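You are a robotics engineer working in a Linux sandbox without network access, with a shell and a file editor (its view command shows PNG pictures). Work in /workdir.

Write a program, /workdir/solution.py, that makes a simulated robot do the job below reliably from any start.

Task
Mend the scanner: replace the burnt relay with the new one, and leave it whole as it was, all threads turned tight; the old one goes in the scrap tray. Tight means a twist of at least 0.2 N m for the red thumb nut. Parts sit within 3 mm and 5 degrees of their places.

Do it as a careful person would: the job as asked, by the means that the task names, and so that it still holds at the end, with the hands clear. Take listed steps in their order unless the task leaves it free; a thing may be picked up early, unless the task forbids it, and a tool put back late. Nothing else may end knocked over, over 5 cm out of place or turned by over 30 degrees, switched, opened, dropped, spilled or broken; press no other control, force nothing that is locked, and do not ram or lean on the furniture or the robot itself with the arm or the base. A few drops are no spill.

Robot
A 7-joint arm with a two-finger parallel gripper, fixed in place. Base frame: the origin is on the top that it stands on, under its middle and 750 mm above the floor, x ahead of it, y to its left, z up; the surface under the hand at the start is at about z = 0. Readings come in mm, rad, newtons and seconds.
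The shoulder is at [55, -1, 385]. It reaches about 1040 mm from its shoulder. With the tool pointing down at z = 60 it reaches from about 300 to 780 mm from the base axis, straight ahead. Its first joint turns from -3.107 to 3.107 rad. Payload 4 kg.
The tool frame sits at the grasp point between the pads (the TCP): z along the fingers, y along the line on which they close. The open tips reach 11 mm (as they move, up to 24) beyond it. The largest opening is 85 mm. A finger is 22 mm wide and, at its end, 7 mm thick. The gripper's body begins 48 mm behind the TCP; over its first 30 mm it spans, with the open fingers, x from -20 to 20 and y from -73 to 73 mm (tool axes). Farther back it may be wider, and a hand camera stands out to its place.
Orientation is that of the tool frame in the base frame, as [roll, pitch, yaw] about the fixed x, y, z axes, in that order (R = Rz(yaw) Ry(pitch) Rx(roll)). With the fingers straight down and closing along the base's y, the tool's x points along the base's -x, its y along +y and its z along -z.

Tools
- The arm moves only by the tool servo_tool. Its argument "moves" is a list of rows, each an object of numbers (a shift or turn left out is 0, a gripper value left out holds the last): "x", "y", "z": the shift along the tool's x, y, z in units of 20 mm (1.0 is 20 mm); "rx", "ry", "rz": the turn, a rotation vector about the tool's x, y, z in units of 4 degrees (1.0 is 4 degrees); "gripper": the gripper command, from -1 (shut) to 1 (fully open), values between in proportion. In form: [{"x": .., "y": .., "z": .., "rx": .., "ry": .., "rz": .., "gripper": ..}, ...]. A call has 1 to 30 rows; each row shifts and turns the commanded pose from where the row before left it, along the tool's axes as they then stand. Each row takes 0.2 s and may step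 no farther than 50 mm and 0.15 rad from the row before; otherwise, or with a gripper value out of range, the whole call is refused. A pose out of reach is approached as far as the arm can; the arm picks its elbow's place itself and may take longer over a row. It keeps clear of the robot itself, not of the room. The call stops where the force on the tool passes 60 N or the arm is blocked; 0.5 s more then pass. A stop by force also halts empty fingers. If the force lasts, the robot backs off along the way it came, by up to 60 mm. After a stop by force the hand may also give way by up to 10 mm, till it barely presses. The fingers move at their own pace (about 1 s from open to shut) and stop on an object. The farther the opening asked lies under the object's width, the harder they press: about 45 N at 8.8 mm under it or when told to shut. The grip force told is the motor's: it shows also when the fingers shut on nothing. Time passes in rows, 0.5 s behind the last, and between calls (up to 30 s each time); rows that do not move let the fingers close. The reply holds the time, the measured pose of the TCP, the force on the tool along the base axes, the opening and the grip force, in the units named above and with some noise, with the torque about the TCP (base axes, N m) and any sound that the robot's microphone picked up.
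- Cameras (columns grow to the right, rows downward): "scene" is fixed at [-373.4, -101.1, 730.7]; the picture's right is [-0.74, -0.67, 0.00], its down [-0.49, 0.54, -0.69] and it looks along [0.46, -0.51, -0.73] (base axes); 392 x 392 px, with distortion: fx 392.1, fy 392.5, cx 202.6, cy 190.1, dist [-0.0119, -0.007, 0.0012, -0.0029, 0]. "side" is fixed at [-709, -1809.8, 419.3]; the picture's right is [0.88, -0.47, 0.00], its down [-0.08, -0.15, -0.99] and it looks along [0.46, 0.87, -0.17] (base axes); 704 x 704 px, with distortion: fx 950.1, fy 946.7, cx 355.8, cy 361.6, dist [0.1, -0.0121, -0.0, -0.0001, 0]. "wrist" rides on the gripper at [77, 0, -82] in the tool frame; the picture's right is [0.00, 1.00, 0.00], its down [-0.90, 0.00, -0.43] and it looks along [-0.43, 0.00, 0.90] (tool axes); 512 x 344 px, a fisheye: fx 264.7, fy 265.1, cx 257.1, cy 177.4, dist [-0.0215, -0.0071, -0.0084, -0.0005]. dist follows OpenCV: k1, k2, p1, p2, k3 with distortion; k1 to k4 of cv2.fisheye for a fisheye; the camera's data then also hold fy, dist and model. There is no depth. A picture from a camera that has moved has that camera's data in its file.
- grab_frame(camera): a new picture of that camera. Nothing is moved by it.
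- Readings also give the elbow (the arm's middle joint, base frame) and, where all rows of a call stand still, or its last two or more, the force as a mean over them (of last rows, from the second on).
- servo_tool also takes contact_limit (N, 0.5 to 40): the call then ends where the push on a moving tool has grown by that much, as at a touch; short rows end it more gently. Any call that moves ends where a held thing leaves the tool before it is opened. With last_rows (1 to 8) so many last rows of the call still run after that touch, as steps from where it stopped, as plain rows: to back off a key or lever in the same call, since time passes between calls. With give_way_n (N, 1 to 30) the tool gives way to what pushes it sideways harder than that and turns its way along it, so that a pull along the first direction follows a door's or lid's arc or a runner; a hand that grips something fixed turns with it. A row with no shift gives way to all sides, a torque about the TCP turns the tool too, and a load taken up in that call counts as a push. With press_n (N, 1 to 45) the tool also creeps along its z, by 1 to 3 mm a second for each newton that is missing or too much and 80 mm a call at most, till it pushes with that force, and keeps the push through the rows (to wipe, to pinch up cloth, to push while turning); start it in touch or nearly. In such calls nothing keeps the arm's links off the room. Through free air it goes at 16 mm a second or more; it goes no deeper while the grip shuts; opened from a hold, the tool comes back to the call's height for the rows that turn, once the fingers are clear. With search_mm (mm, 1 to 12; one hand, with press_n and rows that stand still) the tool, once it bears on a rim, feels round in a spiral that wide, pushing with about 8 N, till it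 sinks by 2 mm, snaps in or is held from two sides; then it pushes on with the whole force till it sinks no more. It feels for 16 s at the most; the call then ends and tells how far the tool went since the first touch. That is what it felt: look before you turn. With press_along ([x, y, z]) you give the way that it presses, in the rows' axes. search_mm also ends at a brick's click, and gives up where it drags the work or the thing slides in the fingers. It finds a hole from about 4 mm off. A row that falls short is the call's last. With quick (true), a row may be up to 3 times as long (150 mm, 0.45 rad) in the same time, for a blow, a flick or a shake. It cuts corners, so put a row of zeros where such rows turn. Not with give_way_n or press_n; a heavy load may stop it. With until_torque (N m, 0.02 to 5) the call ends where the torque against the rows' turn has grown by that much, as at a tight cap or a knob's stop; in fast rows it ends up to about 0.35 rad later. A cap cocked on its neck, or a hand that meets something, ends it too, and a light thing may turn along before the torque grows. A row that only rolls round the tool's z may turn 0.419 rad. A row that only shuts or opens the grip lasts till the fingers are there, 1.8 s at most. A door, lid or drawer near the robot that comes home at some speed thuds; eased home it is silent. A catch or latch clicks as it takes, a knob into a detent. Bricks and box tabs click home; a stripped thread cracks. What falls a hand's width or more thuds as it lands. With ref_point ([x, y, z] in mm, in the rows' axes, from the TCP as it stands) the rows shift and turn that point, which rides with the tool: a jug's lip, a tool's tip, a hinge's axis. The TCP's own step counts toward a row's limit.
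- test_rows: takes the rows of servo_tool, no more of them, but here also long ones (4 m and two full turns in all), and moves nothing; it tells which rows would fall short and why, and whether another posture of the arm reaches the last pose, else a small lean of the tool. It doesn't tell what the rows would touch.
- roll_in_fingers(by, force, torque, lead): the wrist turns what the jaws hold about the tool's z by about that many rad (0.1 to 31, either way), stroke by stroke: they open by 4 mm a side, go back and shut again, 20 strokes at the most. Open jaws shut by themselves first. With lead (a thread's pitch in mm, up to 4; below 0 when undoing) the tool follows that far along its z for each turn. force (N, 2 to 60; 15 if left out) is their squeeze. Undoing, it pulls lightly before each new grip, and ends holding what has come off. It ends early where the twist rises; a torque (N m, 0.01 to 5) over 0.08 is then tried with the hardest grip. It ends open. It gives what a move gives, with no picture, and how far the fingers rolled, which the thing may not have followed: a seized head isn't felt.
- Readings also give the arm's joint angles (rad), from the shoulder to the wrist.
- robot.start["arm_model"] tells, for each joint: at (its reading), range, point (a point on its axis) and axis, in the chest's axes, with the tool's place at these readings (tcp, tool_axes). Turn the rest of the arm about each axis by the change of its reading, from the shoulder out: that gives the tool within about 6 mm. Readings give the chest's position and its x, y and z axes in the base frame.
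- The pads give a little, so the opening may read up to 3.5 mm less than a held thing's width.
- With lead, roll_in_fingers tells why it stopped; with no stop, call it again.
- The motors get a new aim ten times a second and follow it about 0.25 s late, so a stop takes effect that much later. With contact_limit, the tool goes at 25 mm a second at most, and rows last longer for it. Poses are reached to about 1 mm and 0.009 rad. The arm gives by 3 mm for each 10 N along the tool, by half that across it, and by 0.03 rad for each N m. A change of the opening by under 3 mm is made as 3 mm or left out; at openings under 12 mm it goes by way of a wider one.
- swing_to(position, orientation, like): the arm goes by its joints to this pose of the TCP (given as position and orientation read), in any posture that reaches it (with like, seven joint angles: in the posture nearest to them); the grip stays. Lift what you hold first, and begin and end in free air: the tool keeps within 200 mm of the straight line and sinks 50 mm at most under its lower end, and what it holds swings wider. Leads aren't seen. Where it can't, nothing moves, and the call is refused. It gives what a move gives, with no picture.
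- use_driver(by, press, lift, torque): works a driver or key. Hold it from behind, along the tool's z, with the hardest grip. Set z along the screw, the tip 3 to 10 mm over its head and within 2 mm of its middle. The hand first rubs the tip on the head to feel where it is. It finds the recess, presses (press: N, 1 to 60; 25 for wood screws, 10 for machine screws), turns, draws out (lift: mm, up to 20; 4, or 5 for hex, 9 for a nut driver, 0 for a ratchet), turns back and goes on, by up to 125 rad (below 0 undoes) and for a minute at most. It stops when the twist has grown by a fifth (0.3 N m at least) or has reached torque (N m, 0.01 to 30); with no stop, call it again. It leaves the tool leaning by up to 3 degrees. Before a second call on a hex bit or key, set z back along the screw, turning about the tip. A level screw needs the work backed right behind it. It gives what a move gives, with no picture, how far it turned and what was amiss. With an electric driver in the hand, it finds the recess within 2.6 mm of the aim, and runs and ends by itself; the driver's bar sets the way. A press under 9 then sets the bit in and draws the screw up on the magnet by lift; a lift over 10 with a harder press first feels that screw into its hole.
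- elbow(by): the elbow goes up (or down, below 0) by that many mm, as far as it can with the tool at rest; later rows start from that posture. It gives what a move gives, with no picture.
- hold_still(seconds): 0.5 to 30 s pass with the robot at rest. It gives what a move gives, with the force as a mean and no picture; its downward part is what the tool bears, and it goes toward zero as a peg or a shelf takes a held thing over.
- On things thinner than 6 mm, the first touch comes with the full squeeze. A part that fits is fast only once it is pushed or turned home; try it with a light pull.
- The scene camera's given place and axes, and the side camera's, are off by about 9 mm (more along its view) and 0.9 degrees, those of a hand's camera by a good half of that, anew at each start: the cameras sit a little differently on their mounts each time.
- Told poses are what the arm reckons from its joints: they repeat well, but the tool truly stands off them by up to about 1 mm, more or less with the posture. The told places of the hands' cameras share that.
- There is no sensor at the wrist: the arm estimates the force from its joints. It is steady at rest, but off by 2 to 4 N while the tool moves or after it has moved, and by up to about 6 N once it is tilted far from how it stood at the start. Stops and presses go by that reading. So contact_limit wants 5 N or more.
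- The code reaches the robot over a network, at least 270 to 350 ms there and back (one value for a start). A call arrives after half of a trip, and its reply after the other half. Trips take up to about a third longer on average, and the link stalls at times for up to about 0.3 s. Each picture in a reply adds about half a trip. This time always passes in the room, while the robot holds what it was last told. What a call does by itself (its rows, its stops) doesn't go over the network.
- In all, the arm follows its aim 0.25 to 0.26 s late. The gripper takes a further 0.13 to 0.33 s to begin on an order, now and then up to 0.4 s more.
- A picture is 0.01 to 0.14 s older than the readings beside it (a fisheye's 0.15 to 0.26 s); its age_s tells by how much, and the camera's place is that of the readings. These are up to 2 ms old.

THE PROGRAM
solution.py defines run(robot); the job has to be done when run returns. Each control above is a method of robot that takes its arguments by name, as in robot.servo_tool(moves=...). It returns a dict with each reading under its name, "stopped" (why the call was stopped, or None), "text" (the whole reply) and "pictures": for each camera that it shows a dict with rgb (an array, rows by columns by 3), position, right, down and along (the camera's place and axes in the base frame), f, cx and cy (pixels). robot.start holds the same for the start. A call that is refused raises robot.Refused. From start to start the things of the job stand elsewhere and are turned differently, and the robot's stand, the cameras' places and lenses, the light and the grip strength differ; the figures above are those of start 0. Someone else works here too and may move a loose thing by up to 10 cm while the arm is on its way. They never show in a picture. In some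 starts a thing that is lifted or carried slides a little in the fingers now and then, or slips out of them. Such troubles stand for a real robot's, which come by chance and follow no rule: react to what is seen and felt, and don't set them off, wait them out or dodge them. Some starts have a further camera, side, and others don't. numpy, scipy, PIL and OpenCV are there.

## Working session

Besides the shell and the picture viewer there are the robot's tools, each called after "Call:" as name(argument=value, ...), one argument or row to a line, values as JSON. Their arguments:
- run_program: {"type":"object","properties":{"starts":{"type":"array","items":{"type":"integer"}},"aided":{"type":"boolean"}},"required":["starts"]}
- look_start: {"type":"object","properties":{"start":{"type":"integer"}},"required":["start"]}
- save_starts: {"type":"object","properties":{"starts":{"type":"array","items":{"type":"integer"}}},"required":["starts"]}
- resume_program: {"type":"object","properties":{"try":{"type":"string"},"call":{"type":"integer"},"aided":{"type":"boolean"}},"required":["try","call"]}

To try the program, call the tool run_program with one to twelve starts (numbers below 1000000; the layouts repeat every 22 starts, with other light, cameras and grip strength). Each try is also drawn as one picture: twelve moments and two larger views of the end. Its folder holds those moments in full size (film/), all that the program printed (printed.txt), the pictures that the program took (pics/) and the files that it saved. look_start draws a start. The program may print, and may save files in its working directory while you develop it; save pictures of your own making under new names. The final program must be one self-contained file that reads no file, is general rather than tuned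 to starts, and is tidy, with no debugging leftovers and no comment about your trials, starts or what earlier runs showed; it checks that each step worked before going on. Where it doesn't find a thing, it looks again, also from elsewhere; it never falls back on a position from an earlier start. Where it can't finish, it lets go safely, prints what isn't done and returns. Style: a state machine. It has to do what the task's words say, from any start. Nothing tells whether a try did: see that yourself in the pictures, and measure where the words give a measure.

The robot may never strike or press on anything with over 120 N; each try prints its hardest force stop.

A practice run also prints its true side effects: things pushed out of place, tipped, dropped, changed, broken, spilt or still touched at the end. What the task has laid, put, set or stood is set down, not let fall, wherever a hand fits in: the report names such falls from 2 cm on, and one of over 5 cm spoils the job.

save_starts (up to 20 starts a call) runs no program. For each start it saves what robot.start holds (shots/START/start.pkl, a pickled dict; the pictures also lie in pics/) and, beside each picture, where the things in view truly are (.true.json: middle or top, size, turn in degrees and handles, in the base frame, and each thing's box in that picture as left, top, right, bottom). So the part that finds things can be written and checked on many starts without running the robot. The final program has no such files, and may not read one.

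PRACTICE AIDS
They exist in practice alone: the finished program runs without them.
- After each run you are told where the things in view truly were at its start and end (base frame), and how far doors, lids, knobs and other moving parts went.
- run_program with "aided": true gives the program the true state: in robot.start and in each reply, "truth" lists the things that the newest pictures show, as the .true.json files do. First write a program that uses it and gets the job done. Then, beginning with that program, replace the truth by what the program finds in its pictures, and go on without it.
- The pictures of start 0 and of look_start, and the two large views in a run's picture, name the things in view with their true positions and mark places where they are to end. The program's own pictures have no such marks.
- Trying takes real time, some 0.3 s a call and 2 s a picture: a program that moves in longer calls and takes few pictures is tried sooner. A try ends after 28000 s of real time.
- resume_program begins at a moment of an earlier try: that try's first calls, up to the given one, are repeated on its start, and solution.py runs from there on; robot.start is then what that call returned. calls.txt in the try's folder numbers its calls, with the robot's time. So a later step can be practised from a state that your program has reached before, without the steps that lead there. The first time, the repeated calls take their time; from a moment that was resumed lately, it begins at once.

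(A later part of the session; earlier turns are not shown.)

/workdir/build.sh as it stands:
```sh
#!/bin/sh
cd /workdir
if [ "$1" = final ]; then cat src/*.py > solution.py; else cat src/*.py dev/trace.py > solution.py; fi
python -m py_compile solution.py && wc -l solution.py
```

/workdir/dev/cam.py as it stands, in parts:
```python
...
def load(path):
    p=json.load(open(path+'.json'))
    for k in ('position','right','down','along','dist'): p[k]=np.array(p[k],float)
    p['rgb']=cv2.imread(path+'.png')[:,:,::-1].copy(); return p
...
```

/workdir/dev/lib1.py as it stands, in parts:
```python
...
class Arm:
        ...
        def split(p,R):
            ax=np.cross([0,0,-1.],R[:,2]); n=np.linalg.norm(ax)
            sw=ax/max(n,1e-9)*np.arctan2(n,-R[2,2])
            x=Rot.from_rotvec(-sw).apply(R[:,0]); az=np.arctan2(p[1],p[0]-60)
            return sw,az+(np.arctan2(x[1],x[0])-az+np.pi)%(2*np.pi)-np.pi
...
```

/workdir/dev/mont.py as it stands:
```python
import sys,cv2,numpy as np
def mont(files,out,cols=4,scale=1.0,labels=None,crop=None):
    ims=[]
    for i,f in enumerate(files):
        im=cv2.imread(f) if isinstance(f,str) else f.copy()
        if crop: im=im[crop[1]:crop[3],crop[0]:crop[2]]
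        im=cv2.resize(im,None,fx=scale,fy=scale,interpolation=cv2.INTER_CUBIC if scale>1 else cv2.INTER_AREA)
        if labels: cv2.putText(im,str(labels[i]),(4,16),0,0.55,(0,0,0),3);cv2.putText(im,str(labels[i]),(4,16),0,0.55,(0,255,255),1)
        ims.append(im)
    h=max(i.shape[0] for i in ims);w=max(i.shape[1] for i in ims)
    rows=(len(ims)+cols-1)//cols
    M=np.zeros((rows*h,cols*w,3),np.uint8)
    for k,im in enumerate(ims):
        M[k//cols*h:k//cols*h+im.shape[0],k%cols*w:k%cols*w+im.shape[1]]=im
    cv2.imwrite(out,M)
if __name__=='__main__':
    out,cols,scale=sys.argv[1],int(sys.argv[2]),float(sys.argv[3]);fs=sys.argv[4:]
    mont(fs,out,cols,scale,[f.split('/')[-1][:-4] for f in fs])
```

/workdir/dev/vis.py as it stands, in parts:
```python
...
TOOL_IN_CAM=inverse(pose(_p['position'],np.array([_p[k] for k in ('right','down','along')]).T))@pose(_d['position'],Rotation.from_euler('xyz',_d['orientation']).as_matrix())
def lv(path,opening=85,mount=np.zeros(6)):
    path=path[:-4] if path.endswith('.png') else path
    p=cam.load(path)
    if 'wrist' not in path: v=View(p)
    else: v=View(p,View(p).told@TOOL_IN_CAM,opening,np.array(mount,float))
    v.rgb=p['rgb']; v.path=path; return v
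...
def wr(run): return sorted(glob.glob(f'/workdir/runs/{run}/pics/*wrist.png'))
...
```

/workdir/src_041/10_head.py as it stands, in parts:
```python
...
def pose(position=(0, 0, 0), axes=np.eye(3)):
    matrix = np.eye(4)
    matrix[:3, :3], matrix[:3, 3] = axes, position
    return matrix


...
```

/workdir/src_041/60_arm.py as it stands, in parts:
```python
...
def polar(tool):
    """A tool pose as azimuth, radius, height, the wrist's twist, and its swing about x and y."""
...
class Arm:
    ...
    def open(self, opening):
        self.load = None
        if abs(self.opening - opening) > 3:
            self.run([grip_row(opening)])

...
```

Call:
run_program(
  starts=[220,221,222,223,225,227,229,231,240,241],
)

```text
start 220: the program ran to its end; ended at 1207 s after 498 calls; force stops 0; side effects: none; picture: runs/042_start220/film.png
truly, at the start (base frame, mm): relay scanner middle [9.0, -340.0, 54.0], turned -146.0 degrees; orange hold-down bar middle [9.0, -340.0, 63.0], turned -146.0 degrees; driver board middle [9.0, -340.0, 81.0], turned -146.0 degrees; shield plate middle [9.0, -340.0, 101.0], turned -146.0 degrees; blue relay middle [54.0, -310.0, 39.0], turned -146.0 degrees; blue relay middle [24.0, -330.0, 39.0], turned -146.0 degrees; new relay middle [47.0, -735.0, 8.0], turned 50.0 degrees; blue relay middle [-36.0, -370.0, 39.0], turned -146.0 degrees; red thumb nut middle [82.0, -292.0, 103.0], turned -146.0 degrees; red thumb nut middle [-64.0, -389.0, 103.0], turned -146.0 degrees; burnt relay middle [-6.0, -350.0, 39.0], turned -146.0 degrees; scrap tray top [55.0, -563.0, 4.0], turned 145.0 degrees; scanner leaflet middle [302.0, -521.0, 133.0], turned -90.0 degrees
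truly, at the end (base frame, mm): relay scanner middle [9.0, -340.0, 54.0], turned -146.0 degrees; orange hold-down bar middle [10.0, -340.0, 63.0], turned -146.0 degrees; driver board middle [9.0, -340.0, 81.0], turned -146.0 degrees; shield plate middle [8.0, -340.0, 101.0], turned -146.0 degrees; blue relay middle [54.0, -310.0, 39.0], turned -146.0 degrees; blue relay middle [24.0, -330.0, 39.0], turned -146.0 degrees; new relay middle [-6.0, -350.0, 39.0], turned -146.0 degrees; blue relay middle [-36.0, -370.0, 39.0], turned -146.0 degrees; red thumb nut middle [82.0, -291.0, 103.0], turned -153.0 degrees; red thumb nut middle [-64.0, -389.0, 103.0], turned -160.0 degrees; burnt relay middle [55.0, -563.0, 20.0], turned -91.0 degrees; scrap tray top [55.0, -563.0, 4.0], turned 145.0 degrees; scrap tray middle [55.0, -563.0, 15.0], turned 145.0 degrees; scanner leaflet middle [302.0, -521.0, 133.0], turned -90.0 degrees; relay holder middle [-79.0, -667.0, 8.0], turned -82.0 degrees
Done: the new relay is in, the scanner is closed and the burnt relay is in the scrap tray.

start 221: the program ran to its end; ended at 26 s after 13 calls; force stops 0; side effects: none; picture: runs/042_start221/film.png
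truly, at the start (base frame, mm): relay scanner middle [70.0, 316.0, 54.0], turned 29.0 degrees; orange hold-down bar middle [70.0, 316.0, 63.0], turned 29.0 degrees; driver board middle [70.0, 316.0, 81.0], turned 29.0 degrees; shield plate middle [70.0, 316.0, 101.0], turned 29.0 degrees; blue relay middle [22.0, 290.0, 39.0], turned 29.0 degrees; blue relay middle [54.0, 307.0, 39.0], turned 29.0 degrees; new relay middle [228.0, 758.0, 8.0], turned -151.0 degrees; blue relay middle [117.0, 342.0, 39.0], turned 29.0 degrees; red thumb nut middle [-8.0, 274.0, 103.0], turned 29.0 degrees; red thumb nut middle [147.0, 358.0, 103.0], turned 29.0 degrees; burnt relay middle [85.0, 325.0, 39.0], turned 29.0 degrees; scrap tray top [2.0, 546.0, 4.0], turned -75.0 degrees; scanner leaflet middle [-181.0, 563.0, 133.0], turned 90.0 degrees; scrap tray middle [2.0, 546.0, 15.0], turned -75.0 degrees
truly, at the end (base frame, mm): relay scanner middle [70.0, 316.0, 54.0], turned 29.0 degrees; orange hold-down bar middle [70.0, 316.0, 63.0], turned 29.0 degrees; driver board middle [70.0, 316.0, 81.0], turned 29.0 degrees; shield plate middle [70.0, 316.0, 101.0], turned 29.0 degrees; blue relay middle [22.0, 290.0, 39.0], turned 29.0 degrees; blue relay middle [54.0, 307.0, 39.0], turned 29.0 degrees; new relay middle [228.0, 758.0, 8.0], turned -151.0 degrees; blue relay middle [117.0, 342.0, 39.0], turned 29.0 degrees; red thumb nut middle [-8.0, 274.0, 103.0], turned 29.0 degrees; red thumb nut middle [147.0, 358.0, 103.0], turned 29.0 degrees; burnt relay middle [85.0, 325.0, 39.0], turned 29.0 degrees; scrap tray top [2.0, 546.0, 4.0], turned -75.0 degrees; scanner leaflet middle [-181.0, 563.0, 133.0], turned 90.0 degrees; scrap tray middle [2.0, 546.0, 15.0], turned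 -75.0 degrees; relay holder middle [150.0, 564.0, 8.0], turned 72.0 degrees
find_scanner: the arm fell short of its aim
find_scanner: the arm fell short of its aim
find_scanner: the arm fell short of its aim
find_scanner: the arm fell short of its aim
find_scanner: the arm fell short of its aim
find_scanner: the arm fell short of its aim
Not finished: the new relay is not in the scanner; the burnt relay is not in the scrap tray.

start 222: the program ran to its end; ended at 1218 s after 501 calls; force stops 0; side effects: none; picture: runs/042_start222/film.png
truly, at the start (base frame, mm): relay scanner middle [395.0, 295.0, 54.0], turned 34.0 degrees; orange hold-down bar middle [395.0, 295.0, 63.0], turned 34.0 degrees; driver board middle [395.0, 295.0, 81.0], turned 34.0 degrees; shield plate middle [396.0, 295.0, 101.0], turned 34.0 degrees; blue relay middle [351.0, 265.0, 39.0], turned 34.0 degrees; blue relay middle [380.0, 285.0, 39.0], turned 34.0 degrees; new relay middle [602.0, 211.0, 8.0], turned 76.0 degrees; blue relay middle [440.0, 325.0, 39.0], turned 34.0 degrees; red thumb nut middle [322.0, 246.0, 103.0], turned 34.0 degrees; red thumb nut middle [469.0, 343.0, 103.0], turned 34.0 degrees; burnt relay middle [410.0, 305.0, 39.0], turned 34.0 degrees; scrap tray top [569.0, 505.0, 4.0], turned 60.0 degrees; relay holder middle [612.0, 351.0, 8.0], turned 56.0 degrees
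truly, at the end (base frame, mm): relay scanner middle [395.0, 295.0, 54.0], turned 34.0 degrees; orange hold-down bar middle [396.0, 295.0, 63.0], turned 34.0 degrees; driver board middle [396.0, 295.0, 81.0], turned 34.0 degrees; shield plate middle [396.0, 295.0, 101.0], turned 34.0 degrees; blue relay middle [350.0, 265.0, 39.0], turned 34.0 degrees; blue relay middle [380.0, 285.0, 39.0], turned 34.0 degrees; new relay middle [411.0, 304.0, 39.0], turned 33.0 degrees; blue relay middle [440.0, 325.0, 39.0], turned 34.0 degrees; red thumb nut middle [322.0, 246.0, 103.0], turned 14.0 degrees; red thumb nut middle [469.0, 343.0, 103.0], turned 21.0 degrees; burnt relay middle [561.0, 495.0, 20.0], turned 45.0 degrees; scrap tray top [569.0, 505.0, 4.0], turned 60.0 degrees; scanner leaflet middle [248.0, 437.0, 133.0], turned 45.0 degrees; relay holder middle [612.0, 351.0, 8.0], turned 56.0 degrees; scrap tray middle [569.0, 505.0, 15.0], turned 60.0 degrees
set_right: the new relay is no longer where it was
Done: the new relay is in, the scanner is closed and the burnt relay is in the scrap tray.

start 223: the program ran to its end; ended at 2217 s after 577 calls; force stops 0; side effects: none; picture: runs/042_start223/film.png
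truly, at the start (base frame, mm): relay scanner middle [339.0, -141.0, 54.0], turned 9.0 degrees; orange hold-down bar middle [340.0, -141.0, 63.0], turned 9.0 degrees; driver board middle [340.0, -141.0, 81.0], turned 9.0 degrees; shield plate middle [340.0, -141.0, 101.0], turned 9.0 degrees; blue relay middle [286.0, -150.0, 39.0], turned 9.0 degrees; blue relay middle [322.0, -144.0, 39.0], turned 9.0 degrees; new relay middle [627.0, -268.0, 13.0], turned -34.0 degrees; blue relay middle [393.0, -133.0, 39.0], turned 9.0 degrees; red thumb nut middle [253.0, -155.0, 103.0], turned 9.0 degrees; red thumb nut middle [426.0, -127.0, 103.0], turned 9.0 degrees; burnt relay middle [357.0, -138.0, 39.0], turned 9.0 degrees; scrap tray top [609.0, -68.0, 4.0], turned -111.0 degrees; relay holder middle [605.0, -236.0, 8.0], turned -34.0 degrees
truly, at the end (base frame, mm): relay scanner middle [339.0, -141.0, 54.0], turned 9.0 degrees; orange hold-down bar middle [397.0, -19.0, 8.0], turned 0.0 degrees; driver board middle [182.0, -253.0, 10.0], turned -31.0 degrees; shield plate middle [405.0, -260.0, 10.0], turned -1.0 degrees; blue relay middle [286.0, -150.0, 39.0], turned 9.0 degrees; blue relay middle [322.0, -144.0, 39.0], turned 9.0 degrees; new relay middle [541.0, -139.0, 16.0], turned -76.0 degrees; blue relay middle [393.0, -133.0, 39.0], turned 9.0 degrees; red thumb nut middle [502.0, -172.0, 8.0], turned 114.0 degrees; red thumb nut middle [492.0, -91.0, 8.0], turned 66.0 degrees; burnt relay middle [346.0, -140.0, 42.0], turned 9.0 degrees; scrap tray top [609.0, -68.0, 4.0], turned -111.0 degrees; scanner leaflet middle [440.0, 128.0, 133.0], turned 0.0 degrees; scrap tray middle [609.0, -68.0, 15.0], turned -111.0 degrees; relay holder middle [605.0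, -236.0, 8.0], turned -34.0 degrees
lift_off: the burnt relay slipped out of the fingers
set_right: the burnt relay is nowhere to be seen
set_right: the burnt relay is nowhere to be seen
set_right: the burnt relay is nowhere to be seen
set_right: the burnt relay is nowhere to be seen
set_right: the burnt relay is nowhere to be seen
set_right: the burnt relay is nowhere to be seen
Not finished: the new relay is not in the scanner; the shield plate is not in the scanner; the driver board is not in the scanner; the hold-down bar is not in the scanner; the first thumb nut is not in the scanner; the second thumb nut is not in the scanner; the burnt relay is not in the scrap tray.

start 225: the program ran to its end; ended at 1187 s after 508 calls; force stops 0; side effects: none; picture: runs/042_start225/film.png
truly, at the start (base frame, mm): relay scanner middle [362.0, -96.0, 54.0], turned -5.0 degrees; orange hold-down bar middle [362.0, -96.0, 63.0], turned -5.0 degrees; driver board middle [362.0, -96.0, 81.0], turned -5.0 degrees; shield plate middle [362.0, -96.0, 101.0], turned -5.0 degrees; blue relay middle [308.0, -91.0, 39.0], turned -5.0 degrees; blue relay middle [344.0, -95.0, 39.0], turned -5.0 degrees; new relay middle [557.0, -61.0, 8.0], turned -109.0 degrees; blue relay middle [416.0, -101.0, 39.0], turned -5.0 degrees; red thumb nut middle [275.0, -89.0, 103.0], turned -5.0 degrees; red thumb nut middle [450.0, -103.0, 103.0], turned -5.0 degrees; burnt relay middle [380.0, -98.0, 39.0], turned -5.0 degrees; scrap tray top [667.0, -26.0, 4.0], turned -2.0 degrees; scanner leaflet middle [481.0, 174.0, 133.0], turned 1.0 degrees; scrap tray middle [667.0, -26.0, 15.0], turned -2.0 degrees; relay holder middle [658.0, -223.0, 8.0], turned -14.0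 degrees
truly, at the end (base frame, mm): relay scanner middle [362.0, -97.0, 54.0], turned -5.0 degrees; orange hold-down bar middle [362.0, -97.0, 63.0], turned -4.0 degrees; driver board middle [362.0, -97.0, 81.0], turned -5.0 degrees; shield plate middle [363.0, -97.0, 101.0], turned -4.0 degrees; blue relay middle [308.0, -92.0, 39.0], turned -5.0 degrees; blue relay middle [344.0, -95.0, 39.0], turned -5.0 degrees; new relay middle [380.0, -98.0, 39.0], turned -5.0 degrees; blue relay middle [416.0, -101.0, 39.0], turned -5.0 degrees; red thumb nut middle [274.0, -90.0, 103.0], turned 35.0 degrees; red thumb nut middle [450.0, -104.0, 103.0], turned 61.0 degrees; burnt relay middle [667.0, -26.0, 20.0], turned -2.0 degrees; scrap tray top [667.0, -26.0, 4.0], turned -2.0 degrees; scanner leaflet middle [481.0, 174.0, 133.0], turned 1.0 degrees; scrap tray middle [667.0, -26.0, 15.0], turned -2.0 degrees; relay holder middle [658.0, -223.0, 8.0], turned -14.0 degrees
fetch: the first thumb nut is no longer where it was
Done: the new relay is in, the scanner is closed and the burnt relay is in the scrap tray.

start 227: the program ran to its end; ended at 1251 s after 515 calls; force stops 0; side effects: none; picture: runs/042_start227/film.png
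truly, at the start (base frame, mm): relay scanner middle [355.0, 116.0, 54.0], turned -14.0 degrees; orange hold-down bar middle [355.0, 116.0, 63.0], turned -14.0 degrees; driver board middle [355.0, 116.0, 81.0], turned -14.0 degrees; shield plate middle [355.0, 116.0, 101.0], turned -14.0 degrees; blue relay middle [302.0, 129.0, 39.0], turned -14.0 degrees; blue relay middle [337.0, 120.0, 39.0], turned -14.0 degrees; new relay middle [619.0, 343.0, 8.0], turned -106.0 degrees; blue relay middle [407.0, 102.0, 39.0], turned -14.0 degrees; red thumb nut middle [270.0, 137.0, 103.0], turned -14.0 degrees; red thumb nut middle [440.0, 94.0, 103.0], turned -14.0 degrees; burnt relay middle [372.0, 111.0, 39.0], turned -14.0 degrees; scrap tray top [433.0, 322.0, 4.0], turned 47.0 degrees; scrap tray middle [433.0, 322.0, 15.0], turned 47.0 degrees; scanner leaflet middle [254.0, 430.0, 133.0], turned 46.0 degrees
truly, at the end (base frame, mm): relay scanner middle [355.0, 116.0, 54.0], turned -14.0 degrees; orange hold-down bar middle [354.0, 115.0, 63.0], turned -14.0 degrees; driver board middle [356.0, 116.0, 81.0], turned -14.0 degrees; shield plate middle [355.0, 116.0, 101.0], turned -14.0 degrees; blue relay middle [303.0, 129.0, 39.0], turned -14.0 degrees; blue relay middle [337.0, 120.0, 39.0], turned -14.0 degrees; new relay middle [372.0, 111.0, 39.0], turned -14.0 degrees; blue relay middle [407.0, 102.0, 39.0], turned -14.0 degrees; red thumb nut middle [270.0, 137.0, 103.0], turned -17.0 degrees; red thumb nut middle [440.0, 94.0, 103.0], turned -17.0 degrees; burnt relay middle [434.0, 322.0, 20.0], turned 41.0 degrees; scrap tray top [433.0, 322.0, 4.0], turned 47.0 degrees; scrap tray middle [433.0, 322.0, 15.0], turned 47.0 degrees; scanner leaflet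 middle [254.0, 430.0, 133.0], turned 46.0 degrees; relay holder middle [566.0, 408.0, 8.0], turned 26.0 degrees
Done: the new relay is in, the scanner is closed and the burnt relay is in the scrap tray.

start 229: the program ran to its end; ended at 1581 s after 593 calls; force stops 0; side effects: none; picture: runs/042_start229/film.png
truly, at the start (base frame, mm): relay scanner middle [280.0, 368.0, 54.0], turned -10.0 degrees; orange hold-down bar middle [280.0, 368.0, 63.0], turned -10.0 degrees; driver board middle [280.0, 368.0, 81.0], turned -10.0 degrees; shield plate middle [280.0, 368.0, 101.0], turned -10.0 degrees; blue relay middle [227.0, 377.0, 39.0], turned -10.0 degrees; blue relay middle [262.0, 371.0, 39.0], turned -10.0 degrees; new relay middle [508.0, 443.0, 13.0], turned -56.0 degrees; blue relay middle [333.0, 359.0, 39.0], turned -10.0 degrees; red thumb nut middle [193.0, 383.0, 103.0], turned -10.0 degrees; red thumb nut middle [366.0, 353.0, 103.0], turned -10.0 degrees; burnt relay middle [297.0, 365.0, 39.0], turned -10.0 degrees; scrap tray top [414.0, 573.0, 4.0], turned 52.0 degrees; scanner leaflet middle [92.0, 541.0, 133.0], turned 43.0 degrees; scrap tray middle [414.0, 573.0, 15.0], turned 52.0 degrees; relay holder middle [474.0, 464.0, 8.0], turned 34.0 degrees
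truly, at the end (base frame, mm): relay scanner middle [280.0, 368.0, 54.0], turned -10.0 degrees; orange hold-down bar middle [279.0, 368.0, 63.0], turned -10.0 degrees; driver board middle [280.0, 368.0, 81.0], turned -10.0 degrees; shield plate middle [280.0, 368.0, 101.0], turned -10.0 degrees; blue relay middle [226.0, 377.0, 39.0], turned -10.0 degrees; blue relay middle [262.0, 371.0, 39.0], turned -10.0 degrees; new relay middle [297.0, 365.0, 39.0], turned -10.0 degrees; blue relay middle [333.0, 359.0, 39.0], turned -10.0 degrees; red thumb nut middle [193.0, 383.0, 103.0], turned 14.0 degrees; red thumb nut middle [366.0, 353.0, 103.0], turned -19.0 degrees; burnt relay middle [414.0, 573.0, 20.0], turned 58.0 degrees; scrap tray top [414.0, 573.0, 4.0], turned 52.0 degrees; scanner leaflet middle [92.0, 541.0, 133.0], turned 43.0 degrees; relay holder middle [474.0, 464.0, 8.0], turned 34.0 degrees; scrap tray middle [414.0, 573.0, 15.0], turned 52.0 degrees
set_right: the new relay is no longer where it was
lift_off: the driver board slipped out of the fingers
fetch: the driver board is no longer where it was
mount: the driver board slipped out of the fingers
Done: the new relay is in, the scanner is closed and the burnt relay is in the scrap tray.

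start 231: the program ran to its end; ended at 1250 s after 502 calls; force stops 0; side effects: none; picture: runs/042_start231/film.png
truly, at the start (base frame, mm): relay scanner middle [489.0, 167.0, 54.0], turned 61.0 degrees; orange hold-down bar middle [489.0, 167.0, 63.0], turned 61.0 degrees; driver board middle [489.0, 167.0, 81.0], turned 61.0 degrees; shield plate middle [489.0, 167.0, 101.0], turned 61.0 degrees; blue relay middle [463.0, 120.0, 39.0], turned 61.0 degrees; blue relay middle [480.0, 151.0, 39.0], turned 61.0 degrees; new relay middle [565.0, 467.0, 8.0], turned -19.0 degrees; blue relay middle [515.0, 214.0, 39.0], turned 61.0 degrees; red thumb nut middle [446.0, 90.0, 103.0], turned 61.0 degrees; red thumb nut middle [531.0, 244.0, 103.0], turned 61.0 degrees; burnt relay middle [497.0, 183.0, 39.0], turned 61.0 degrees; scrap tray top [449.0, 365.0, 4.0], turned -145.0 degrees; scanner leaflet middle [253.0, 415.0, 133.0], turned 44.0 degrees; scrap tray middle [449.0, 365.0, 15.0], turned -145.0 degrees
truly, at the end (base frame, mm): relay scanner middle [489.0, 167.0, 54.0], turned 61.0 degrees; orange hold-down bar middle [489.0, 167.0, 63.0], turned 61.0 degrees; driver board middle [488.0, 168.0, 81.0], turned 61.0 degrees; shield plate middle [489.0, 167.0, 101.0], turned 61.0 degrees; blue relay middle [463.0, 120.0, 39.0], turned 61.0 degrees; blue relay middle [480.0, 151.0, 39.0], turned 61.0 degrees; new relay middle [498.0, 183.0, 39.0], turned 61.0 degrees; blue relay middle [515.0, 214.0, 39.0], turned 61.0 degrees; red thumb nut middle [446.0, 90.0, 103.0], turned 23.0 degrees; red thumb nut middle [531.0, 244.0, 103.0], turned 15.0 degrees; burnt relay middle [449.0, 365.0, 20.0], turned 43.0 degrees; scrap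 tray top [449.0, 366.0, 4.0], turned -145.0 degrees; scrap tray middle [449.0, 366.0, 15.0], turned -145.0 degrees; relay holder middle [684.0, 319.0, 8.0], turned 56.0 degrees; scanner leaflet middle [253.0, 415.0, 133.0], turned 44.0 degrees
Done: the new relay is in, the scanner is closed and the burnt relay is in the scrap tray.

start 240: the program ran to its end; ended at 1395 s after 560 calls; force stops 0; side effects: none; picture: runs/042_start240/film.png
truly, at the start (base frame, mm): relay scanner middle [432.0, -18.0, 54.0], turned 30.0 degrees; orange hold-down bar middle [432.0, -18.0, 63.0], turned 30.0 degrees; driver board middle [432.0, -18.0, 81.0], turned 30.0 degrees; shield plate middle [432.0, -18.0, 101.0], turned 30.0 degrees; blue relay middle [385.0, -44.0, 39.0], turned 30.0 degrees; blue relay middle [416.0, -26.0, 39.0], turned 30.0 degrees; new relay middle [797.0, 22.0, 8.0], turned -153.0 degrees; blue relay middle [479.0, 9.0, 39.0], turned 30.0 degrees; red thumb nut middle [355.0, -61.0, 103.0], turned 30.0 degrees; red thumb nut middle [508.0, 26.0, 103.0], turned 30.0 degrees; burnt relay middle [447.0, -9.0, 39.0], turned 30.0 degrees; scrap tray top [704.0, 14.0, 4.0], turned 179.0 degrees
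truly, at the end (base frame, mm): relay scanner middle [432.0, -18.0, 54.0], turned 30.0 degrees; orange hold-down bar middle [432.0, -18.0, 63.0], turned 30.0 degrees; driver board middle [432.0, -18.0, 81.0], turned 29.0 degrees; shield plate middle [431.0, -18.0, 101.0], turned 30.0 degrees; blue relay middle [385.0, -44.0, 39.0], turned 30.0 degrees; blue relay middle [416.0, -27.0, 39.0], turned 30.0 degrees; new relay middle [447.0, -9.0, 39.0], turned 30.0 degrees; blue relay middle [479.0, 9.0, 39.0], turned 30.0 degrees; red thumb nut middle [355.0, -61.0, 103.0], turned 41.0 degrees; red thumb nut middle [508.0, 26.0, 103.0], turned 37.0 degrees; burnt relay middle [705.0, 13.0, 20.0], turned 1.0 degrees; scrap tray top [704.0, 14.0, 4.0], turned 179.0 degrees; scanner leaflet middle [428.0, 225.0, 133.0], turned 1.0 degrees; relay holder middle [671.0, -100.0, 8.0], turned -3.0 degrees; scrap tray middle [704.0, 14.0, 15.0], turned 179.0 degrees
lift_off: the hold-down bar slipped out of the fingers
Done: the new relay is in, the scanner is closed and the burnt relay is in the scrap tray.

start 241: the program ran to its end; ended at 1231 s after 505 calls; force stops 0; side effects: none; picture: runs/042_start241/film.png
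truly, at the start (base frame, mm): relay scanner middle [451.0, 57.0, 54.0], turned 21.0 degrees; orange hold-down bar middle [451.0, 57.0, 63.0], turned 21.0 degrees; driver board middle [451.0, 57.0, 81.0], turned 21.0 degrees; shield plate middle [451.0, 57.0, 101.0], turned 21.0 degrees; blue relay middle [400.0, 37.0, 39.0], turned 21.0 degrees; blue relay middle [434.0, 50.0, 39.0], turned 21.0 degrees; new relay middle [699.0, -5.0, 14.0], turned -47.0 degrees; blue relay middle [501.0, 76.0, 39.0], turned 21.0 degrees; red thumb nut middle [369.0, 25.0, 103.0], turned 21.0 degrees; red thumb nut middle [533.0, 88.0, 103.0], turned 21.0 degrees; burnt relay middle [467.0, 63.0, 39.0], turned 21.0 degrees; scrap tray top [702.0, 156.0, 4.0], turned 69.0 degrees; relay holder middle [669.0, 11.0, 8.0], turned 25.0 degrees; scrap tray middle [702.0, 156.0, 15.0], turned 69.0 degrees; red patch lead middle [884.0, -30.0, 3.0]
truly, at the end (base frame, mm): relay scanner middle [451.0, 57.0, 54.0], turned 21.0 degrees; orange hold-down bar middle [450.0, 57.0, 63.0], turned 21.0 degrees; driver board middle [451.0, 57.0, 81.0], turned 21.0 degrees; shield plate middle [451.0, 56.0, 101.0], turned 21.0 degrees; blue relay middle [400.0, 37.0, 39.0], turned 21.0 degrees; blue relay middle [434.0, 50.0, 39.0], turned 21.0 degrees; new relay middle [467.0, 63.0, 39.0], turned -159.0 degrees; blue relay middle [501.0, 76.0, 39.0], turned 21.0 degrees; red thumb nut middle [369.0, 25.0, 103.0], turned -51.0 degrees; red thumb nut middle [533.0, 88.0, 103.0], turned 4.0 degrees; burnt relay middle [702.0, 156.0, 20.0], turned 14.0 degrees; scrap tray top [702.0, 156.0, 4.0], turned 69.0 degrees; relay holder middle [669.0, 12.0, 8.0], turned 25.0 degrees; scanner leaflet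 middle [309.0, 336.0, 133.0], turned 2.0 degrees; scrap tray middle [702.0, 156.0, 15.0], turned 69.0 degrees
Done: the new relay is in, the scanner is closed and the burnt relay is in the scrap tray.
```

View /workdir/runs/042_start221/film.png

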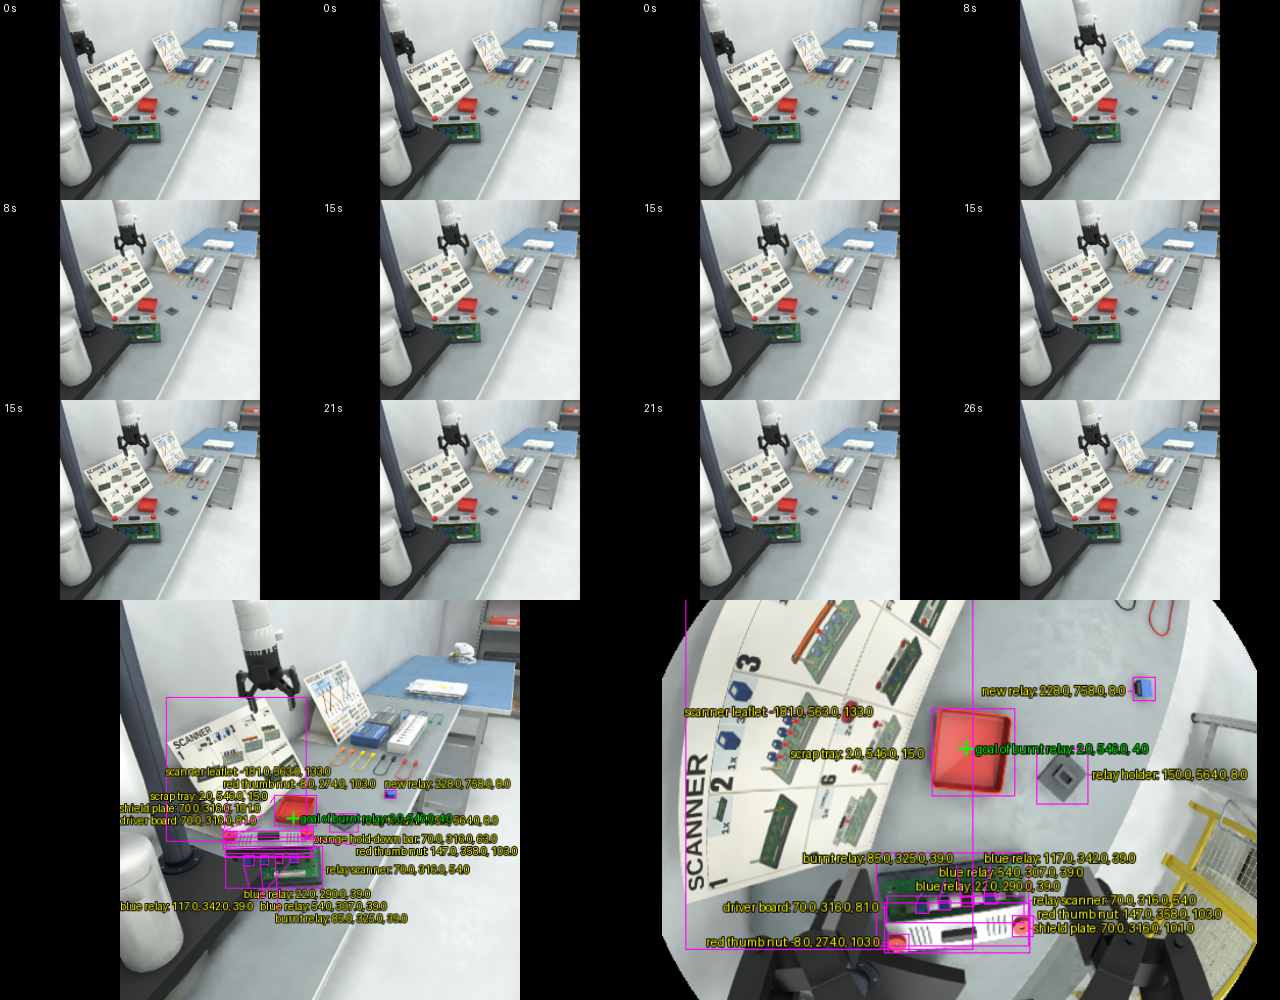

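View /workdir/runs/042_start223/film.png

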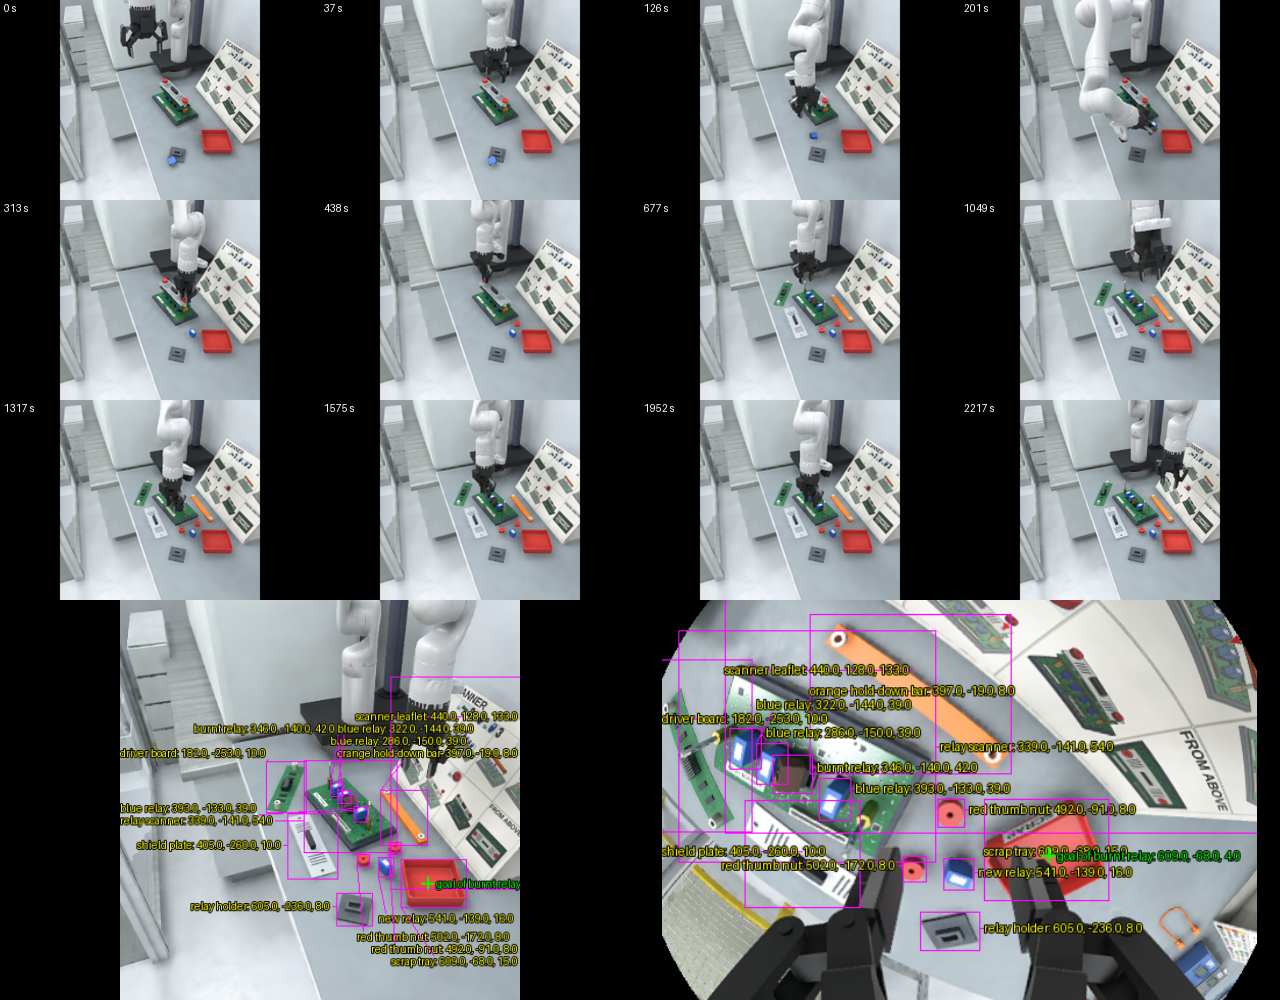

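Call:
save_starts(
  starts=[221,223],
)

```text
shots/221: start.pkl, pics/000_scene.true.json, pics/000_wrist.true.json, pics/000_side.true.json
shots/223: start.pkl, pics/000_scene.true.json, pics/000_wrist.true.json, pics/000_side.true.json
```

```bash
cd /workdir; cat runs/042_start221/calls.txt | tr '\n' ';'; ls runs/042_start221/pics; rm -rf src_042; cp -r src src_042
```

```text
1 0.3 s grab_frame;2 8.0 s servo_tool;3 8.4 s grab_frame;4 11.2 s servo_tool;5 11.5 s grab_frame;6 15.0 s servo_tool;7 15.4 s grab_frame;8 18.3 s servo_tool;9 18.7 s grab_frame;10 21.5 s servo_tool;11 21.9 s grab_frame;12 24.7 s servo_tool;13 25.8 s servo_tool;000_scene.json
000_scene.png
000_side.json
000_side.png
000_wrist.json
000_wrist.png
001_scene.json
001_scene.png
004_wrist.json
004_wrist.png
006_side.json
006_side.png
009_scene.json
009_scene.png
011_wrist.json
011_wrist.png
014_side.json
014_side.png
```

```bash
cd /workdir && cat > /tmp/t5.py <<'E'
exec(open('/workdir/dev/vis.py').read())
for d in sorted(glob.glob('/workdir/shots/*'),key=lambda d:int(d.split('/')[-1])):
    s=pickle.load(open(d+'/start.pkl','rb')); T=pose(s['position'],Rotation.from_euler('xyz',s['orientation']).as_matrix())
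    print(d.split('/')[-1],np.array(s['joint angles']),polar(T)[:4].round())
print(np.array(s['arm_model']['range']))
for p in wr('042_start221'): print(p[-14:],polar(lv(p).told@TOOL_IN_CAM))
E
python /tmp/t5.py; ./build.sh
```

```text
0 [-1.29  0.42  0.09  1.58 -0.04  1.15 -1.75] [ -77.  459.  329. -103.]
1 [ 1.65  0.49 -0.4   1.49  0.2   1.21  1.06] [109. 476. 337.  71.]
2 [ 0.02  0.3  -0.64  1.61  0.18  1.29  2.44] [ 29. 399. 393. 151.]
3 [ 0.34  0.48  1.01  1.59 -0.42  1.3  -2.41] [ -18.  442.  360. -162.]
4 [ 1.32  0.58  0.11  1.39 -0.07  1.17  1.94] [ 72. 522. 302. 108.]
5 [-0.73  0.42  0.08  1.53 -0.04  1.19 -2.32] [ -45.  466.  343. -135.]
6 [ 0.14  0.46 -0.55  1.54  0.25  1.21  2.41] [ 29. 455. 344. 151.]
7 [ 0.24  0.62 -0.5   1.31  0.29  1.28  2.41] [ 29. 526. 331. 151.]
8 [ 0.18  0.35 -0.51  1.71  0.19  1.12  2.4 ] [ 32. 408. 337. 148.]
9 [ 0.7   0.31 -0.13  1.64  0.04  1.2   2.3 ] [ 46. 419. 362. 134.]
10 [ 0.83  0.32 -0.09  1.62  0.03  1.21  2.22] [ 51. 424. 364. 129.]
11 [ 0.16  0.59  0.78  1.55 -0.43  1.19 -2.45] [ -18.  486.  302. -162.]
12 [ 1.26  0.23 -0.09  1.92  0.02  1.    1.78] [ 77. 358. 316. 103.]
13 [-0.21  0.49  0.51  1.41 -0.24  1.3  -2.41] [ -30.  491.  359. -150.]
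14 [-0.53  0.46 -0.99  1.65  0.4   1.25  2.6 ] [  9. 411. 358. 171.]
15 [ 0.86  0.55 -0.11  1.52  0.07  1.08  2.15] [ 54. 493. 289. 126.]
16 [ 0.78  0.2  -0.11  1.67  0.02  1.27  2.25] [ 50. 381. 396. 130.]
17 [-1.56  0.4   0.07  1.54 -0.03  1.2  -1.5 ] [-92. 458. 349. -88.]
18 [-0.69  0.87 -1.51  1.56  0.87  1.53  2.3 ] [  3. 447. 343. 177.]
19 [-0.14  0.11 -0.69  1.84  0.07  1.21  2.56] [ 29. 323. 385. 151.]
20 [ 0.61  0.12 -0.15  1.92  0.02  1.1   2.37] [ 43. 330. 352. 137.]
21 [-0.04  0.52  0.61  1.47 -0.3   1.25 -2.45] [ -24.  488.  338. -156.]
22 [-1.15  0.27  0.06  1.72 -0.02  1.15 -1.94] [ -68.  400.  351. -112.]
23 [ 1.35  0.42 -0.12  1.63  0.05  1.1   1.65] [ 83. 448. 317.  97.]
24 [ 1.25  0.57  0.09  1.39 -0.05  1.18  1.99] [ 69. 519. 309. 111.]
25 [-0.39  0.47  0.42  1.31 -0.19  1.4  -2.33] [ -37.  494.  396. -143.]
26 [ 0.5   0.46  0.93  1.46 -0.37  1.41 -2.7 ] [  -6.  455.  398. -174.]
27 [-0.78  0.3   0.06  1.65 -0.02  1.19 -2.29] [ -47.  417.  361. -133.]
28 [ 1.35  0.16  0.02  1.81 -0.01  1.17  1.82] [ 76. 357. 367. 104.]
29 [ 0.29  0.68  0.82  1.47 -0.51  1.22 -2.55] [ -10.  513.  289. -170.]
30 [-0.27  0.46  0.43  1.62 -0.21  1.11 -2.39] [ -32.  461.  309. -148.]
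31 [ 0.4   0.36 -0.33  1.46  0.12  1.33  2.41] [ 36. 445. 398. 144.]
32 [ 0.35  0.53  0.86  1.4  -0.4   1.39 -2.63] [  -9.  484.  378. -170.]
33 [ 0.2   0.56  0.84  1.47 -0.42  1.3  -2.46] [ -18.  486.  345. -162.]
34 [-0.35  0.35 -0.84  1.59  0.26  1.32  2.62] [ 15. 402. 397. 165.]
35 [-0.43  0.72 -1.06  1.47  0.64  1.32  2.47] [  8. 486. 321. 172.]
36 [ 1.57  0.2  -0.06  1.76  0.01  1.18  1.51] [ 93. 374. 367.  87.]
37 [ 0.07  0.5  -0.62  1.45  0.3   1.28  2.43] [ 26. 473. 357. 154.]
38 [ 1.59  0.41 -0.65  1.48  0.25  1.33  0.89] [116. 443. 389.  64.]
39 [-0.69  0.31  0.09  1.85 -0.04  0.98 -2.34] [ -43.  390.  299. -136.]
221 [ 2.47  0.34  0.34  1.77 -0.12  1.06  1.05] [127. 410. 317.  53.]
223 [-0.44  0.45  0.34  1.43 -0.15  1.3  -2.35] [ -38.  480.  368. -142.]
[[-3.05  3.05]
 [-2.2   2.2 ]
 [-3.05  3.05]
 [ 0.03  2.53]
 [-3.05  3.05]
 [-2.04  2.04]
 [-3.05  3.05]]
/000_wrist.png [127.18 409.48 317.22  52.74  -0.    -0.  ]
/004_wrist.png [100.93 512.92 334.72  16.57   0.18   0.  ]
/011_wrist.png [ 99.07 517.06 334.99  13.09   0.18  -0.01]
2061 solution.py
```

Call:
run_program(
  starts=[221],
  aided=true,
)

```text
start 221: the program ran to its end; ended at 30 s after 13 calls; force stops 0; side effects: none; picture: runs/044_start221/film.png
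truly, at the start (base frame, mm): relay scanner middle [70.0, 316.0, 54.0], turned 29.0 degrees; orange hold-down bar middle [70.0, 316.0, 63.0], turned 29.0 degrees; driver board middle [70.0, 316.0, 81.0], turned 29.0 degrees; shield plate middle [70.0, 316.0, 101.0], turned 29.0 degrees; blue relay middle [22.0, 290.0, 39.0], turned 29.0 degrees; blue relay middle [54.0, 307.0, 39.0], turned 29.0 degrees; new relay middle [228.0, 758.0, 8.0], turned -151.0 degrees; blue relay middle [117.0, 342.0, 39.0], turned 29.0 degrees; red thumb nut middle [-8.0, 274.0, 103.0], turned 29.0 degrees; red thumb nut middle [147.0, 358.0, 103.0], turned 29.0 degrees; burnt relay middle [85.0, 325.0, 39.0], turned 29.0 degrees; scrap tray top [2.0, 546.0, 4.0], turned -75.0 degrees; scanner leaflet middle [-181.0, 563.0, 133.0], turned 90.0 degrees; scrap tray middle [2.0, 546.0, 15.0], turned -75.0 degrees
truly, at the end (base frame, mm): relay scanner middle [70.0, 316.0, 54.0], turned 29.0 degrees; orange hold-down bar middle [70.0, 316.0, 63.0], turned 29.0 degrees; driver board middle [70.0, 316.0, 81.0], turned 29.0 degrees; shield plate middle [70.0, 316.0, 101.0], turned 29.0 degrees; blue relay middle [22.0, 290.0, 39.0], turned 29.0 degrees; blue relay middle [54.0, 307.0, 39.0], turned 29.0 degrees; new relay middle [228.0, 758.0, 8.0], turned -151.0 degrees; blue relay middle [117.0, 342.0, 39.0], turned 29.0 degrees; red thumb nut middle [-8.0, 274.0, 103.0], turned 29.0 degrees; red thumb nut middle [147.0, 358.0, 103.0], turned 29.0 degrees; burnt relay middle [85.0, 325.0, 39.0], turned 29.0 degrees; scrap tray top [2.0, 546.0, 4.0], turned -75.0 degrees; scanner leaflet middle [-181.0, 563.0, 133.0], turned 90.0 degrees; scrap tray middle [2.0, 546.0, 15.0], turned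 -75.0 degrees; relay holder middle [150.0, 564.0, 8.0], turned 72.0 degrees
find_scanner: the arm fell short of its aim
find_scanner: the arm fell short of its aim
find_scanner: the arm fell short of its aim
find_scanner: the arm fell short of its aim
find_scanner: the arm fell short of its aim
find_scanner: the arm fell short of its aim
Not finished: the new relay is not in the scanner; the burnt relay is not in the scrap tray.
```

```bash
cd /workdir && cut -c1-420 runs/044_start221/log.txt; python - <<'E'
import pickle,numpy as np
s=pickle.load(open('/workdir/shots/221/start.pkl','rb'))
print(s['text']); print(s['arm_model'])
E
```

```text
  0  [-187.9  326.2  316.9] tw53 ln0.1 F[0.0, 0.0, 0.0] Tz0.0 op85.2 g0.1 q3=0.34 q6=1.06  
    locate shape find_scanner q0.56 at [  65.32  334.45    0.      0.      0.   -150.5 ]
  9 look_from<overview<find_scanner [-36.9 503.7 335. ] tw17 ln10.2 F[-1.1, 0.2, -1.8] Tz-0.09 op85.2 g0.0 q3=1.44 q6=1.29  out of reach, approached as far as the arm can: row 14 (row 14: the arm would meet the robot's body; short by 9.0 mm and 0.035 rad)
!! find_scanner: the arm fell short of its aim
== find_scanner None
    locate shape find_scanner q0.66 at [  72.58  321.23    0.      0.      0.   -150.89]
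  12 look_from<overview<find_scanner [-36.8 504.8 334.8] tw17 ln10.3 F[-0.4, 0.2, -0.5] Tz-0.03 op85.2 g0.1 q3=1.43 q6=1.29  out of reach, approached as far as the arm can: row 1 (row 1: the arm would meet the robot's body; short by 6.0 mm and 0.017 rad)
!! find_scanner: the arm fell short of its aim
== find_scanner None
    locate shape find_scanner q0.49 at [ 74.05 327.94   0.     0.     0.    27.88]
  18 look_from<overview<find_scanner [-23.7 509.6 335.4] tw14 ln10.5 F[-1.2, 0.4, -1.1] Tz-0.03 op85.2 g0.2 q3=1.55 q6=1.38  out of reach, approached as far as the arm can: row 2 (row 2: the arm would meet the robot's body; short by 7.0 mm and 0.035 rad)
!! find_scanner: the arm fell short of its aim
== find_scanner None
    locate shape find_scanner q0.56 at [  65.32  334.39    0.      0.      0.   -150.44]
  21 look_from<overview<find_scanner [-22.5 511.3 335.5] tw13 ln10.5 F[-0.5, 0.2, -0.7] Tz-0.04 op85.2 g0.0 q3=1.55 q6=1.38  out of reach, approached as far as the arm can: row 1 (row 1: the arm would meet the robot's body; short by 7.0 mm and 0.035 rad)
!! find_scanner: the arm fell short of its aim
== find_scanner None
    locate shape find_scanner q0.66 at [ 73.02 321.02   0.     0.     0.    28.94]
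  24 look_from<overview<find_scanner [-21.6 511.8 335.5] tw13 ln10.5 F[0.0, -0.3, 0.2] Tz-0.03 op85.2 g0.1 q3=1.55 q6=1.38  out of reach, approached as far as the arm can: row 1 (row 1: the arm would meet the robot's body; short by 5.0 mm and 0.035 rad)
!! find_scanner: the arm fell short of its aim
== find_scanner None
    locate shape find_scanner q0.50 at [  74.09  327.94    0.      0.      0.   -152.09]
  28 look_from<overview<find_scanner [-20.5 512.1 335.4] tw13 ln10.5 F[-1.2, 0.2, 0.0] Tz-0.04 op85.2 g0.0 q3=1.54 q6=1.38  out of reach, approached as far as the arm can: row 1 (row 1: the arm would meet the robot's body; short by 6.0 mm and 0.035 rad)
!! find_scanner: the arm fell short of its aim
  30 feel<draw_up<withdraw [-20.6 512.1 335.4] tw13 ln10.5 F[-1.2, 0.2, 0.1] Tz-0.03 op85.2 g0.1 q3=1.54 q6=1.38  
time: 0.0
position: [-187.9, 326.2, 316.9]
orientation: [3.14, 0.0, 3.14]
wrist_force: [0.0, 0.0, 0.0]
torque: [0.0, 0.0, 0.0]
opening: 85.2
grip_force: 0.1
joint angles: [2.471, 0.335, 0.337, 1.77, -0.124, 1.058, 1.049]
elbow: [-46.1, 92.1, 781.0]
chest position: [0.2, -0.1, 384.9]
chest axes: [[1.0, -0.0004, 0.0], [0.0004, 1.0, 0.0], [0.0, 0.0, 1.0]]
{'at': [2.47191, 0.3351, 0.33737, 1.76976, -0.12374, 1.05715, 1.04964], 'range': [[-3.05433, 3.05433], [-2.19911, 2.19911], [-3.05433, 3.05433], [0.03491, 2.53073], [-3.05433, 3.05433], [-2.04204, 2.04204], [-3.05433, 3.05433]], 'point': [[60.0, 0.0, -128.3], [63.3, 4.2, 0.0], [13.0, 52.2, 198.7], [-46.5, 91.6, 396.7], [-142.0, 245.8, 293.7], [-187.9, 325.8, 241.7], [-187.9, 325.9, 74.2]], 'axis': [[0.0, 0.0, 1.0], [-0.6207, -0.7841, 0.0], [0.2579, -0.2041, -0.9444], [-0.8308, -0.5458, -0.1089], [0.4325, -0.7563, 0.4908], [-0.8677, -0.4971, -0.0013], [-0.0008, -0.0012, 1.0]], 'slides': [False, False, False, False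, False, False, False], 'tcp': [-187.8, 326.1, -67.8], 'tool_axes': [[-1.0, 0.0009, -0.0008], [0.0009, 1.0, 0.0012], [0.0008, 0.0012, -1.0]]}
```

Call:
save_starts(
  starts=[287,309,331,353,375,397,419,441,463,485,302,324,346,368,390,412,434,456,301,323],
)

```text
shots/287: start.pkl, pics/000_scene.true.json, pics/000_wrist.true.json, pics/000_side.true.json
shots/309: start.pkl, pics/000_scene.true.json, pics/000_wrist.true.json, pics/000_side.true.json
shots/331: start.pkl, pics/000_scene.true.json, pics/000_wrist.true.json, pics/000_side.true.json
shots/353: start.pkl, pics/000_scene.true.json, pics/000_wrist.true.json, pics/000_side.true.json
shots/375: start.pkl, pics/000_scene.true.json, pics/000_wrist.true.json, pics/000_side.true.json
shots/397: start.pkl, pics/000_scene.true.json, pics/000_wrist.true.json, pics/000_side.true.json
shots/419: start.pkl, pics/000_scene.true.json, pics/000_wrist.true.json, pics/000_side.true.json
shots/441: start.pkl, pics/000_scene.true.json, pics/000_wrist.true.json, pics/000_side.true.json
shots/463: start.pkl, pics/000_scene.true.json, pics/000_wrist.true.json, pics/000_side.true.json
shots/485: start.pkl, pics/000_scene.true.json, pics/000_wrist.true.json, pics/000_side.true.json
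shots/302: start.pkl, pics/000_scene.true.json, pics/000_wrist.true.json, pics/000_side.true.json
shots/324: start.pkl, pics/000_scene.true.json, pics/000_wrist.true.json, pics/000_side.true.json
shots/346: start.pkl, pics/000_scene.true.json, pics/000_wrist.true.json, pics/000_side.true.json
shots/368: start.pkl, pics/000_scene.true.json, pics/000_wrist.true.json, pics/000_side.true.json
shots/390: start.pkl, pics/000_scene.true.json, pics/000_wrist.true.json, pics/000_side.true.json
shots/412: start.pkl, pics/000_scene.true.json, pics/000_wrist.true.json, pics/000_side.true.json
shots/434: start.pkl, pics/000_scene.true.json, pics/000_wrist.true.json, pics/000_side.true.json
shots/456: start.pkl, pics/000_scene.true.json, pics/000_wrist.true.json, pics/000_side.true.json
shots/301: start.pkl, pics/000_scene.true.json, pics/000_wrist.true.json, pics/000_side.true.json
shots/323: start.pkl, pics/000_scene.true.json, pics/000_wrist.true.json, pics/000_side.true.json
```

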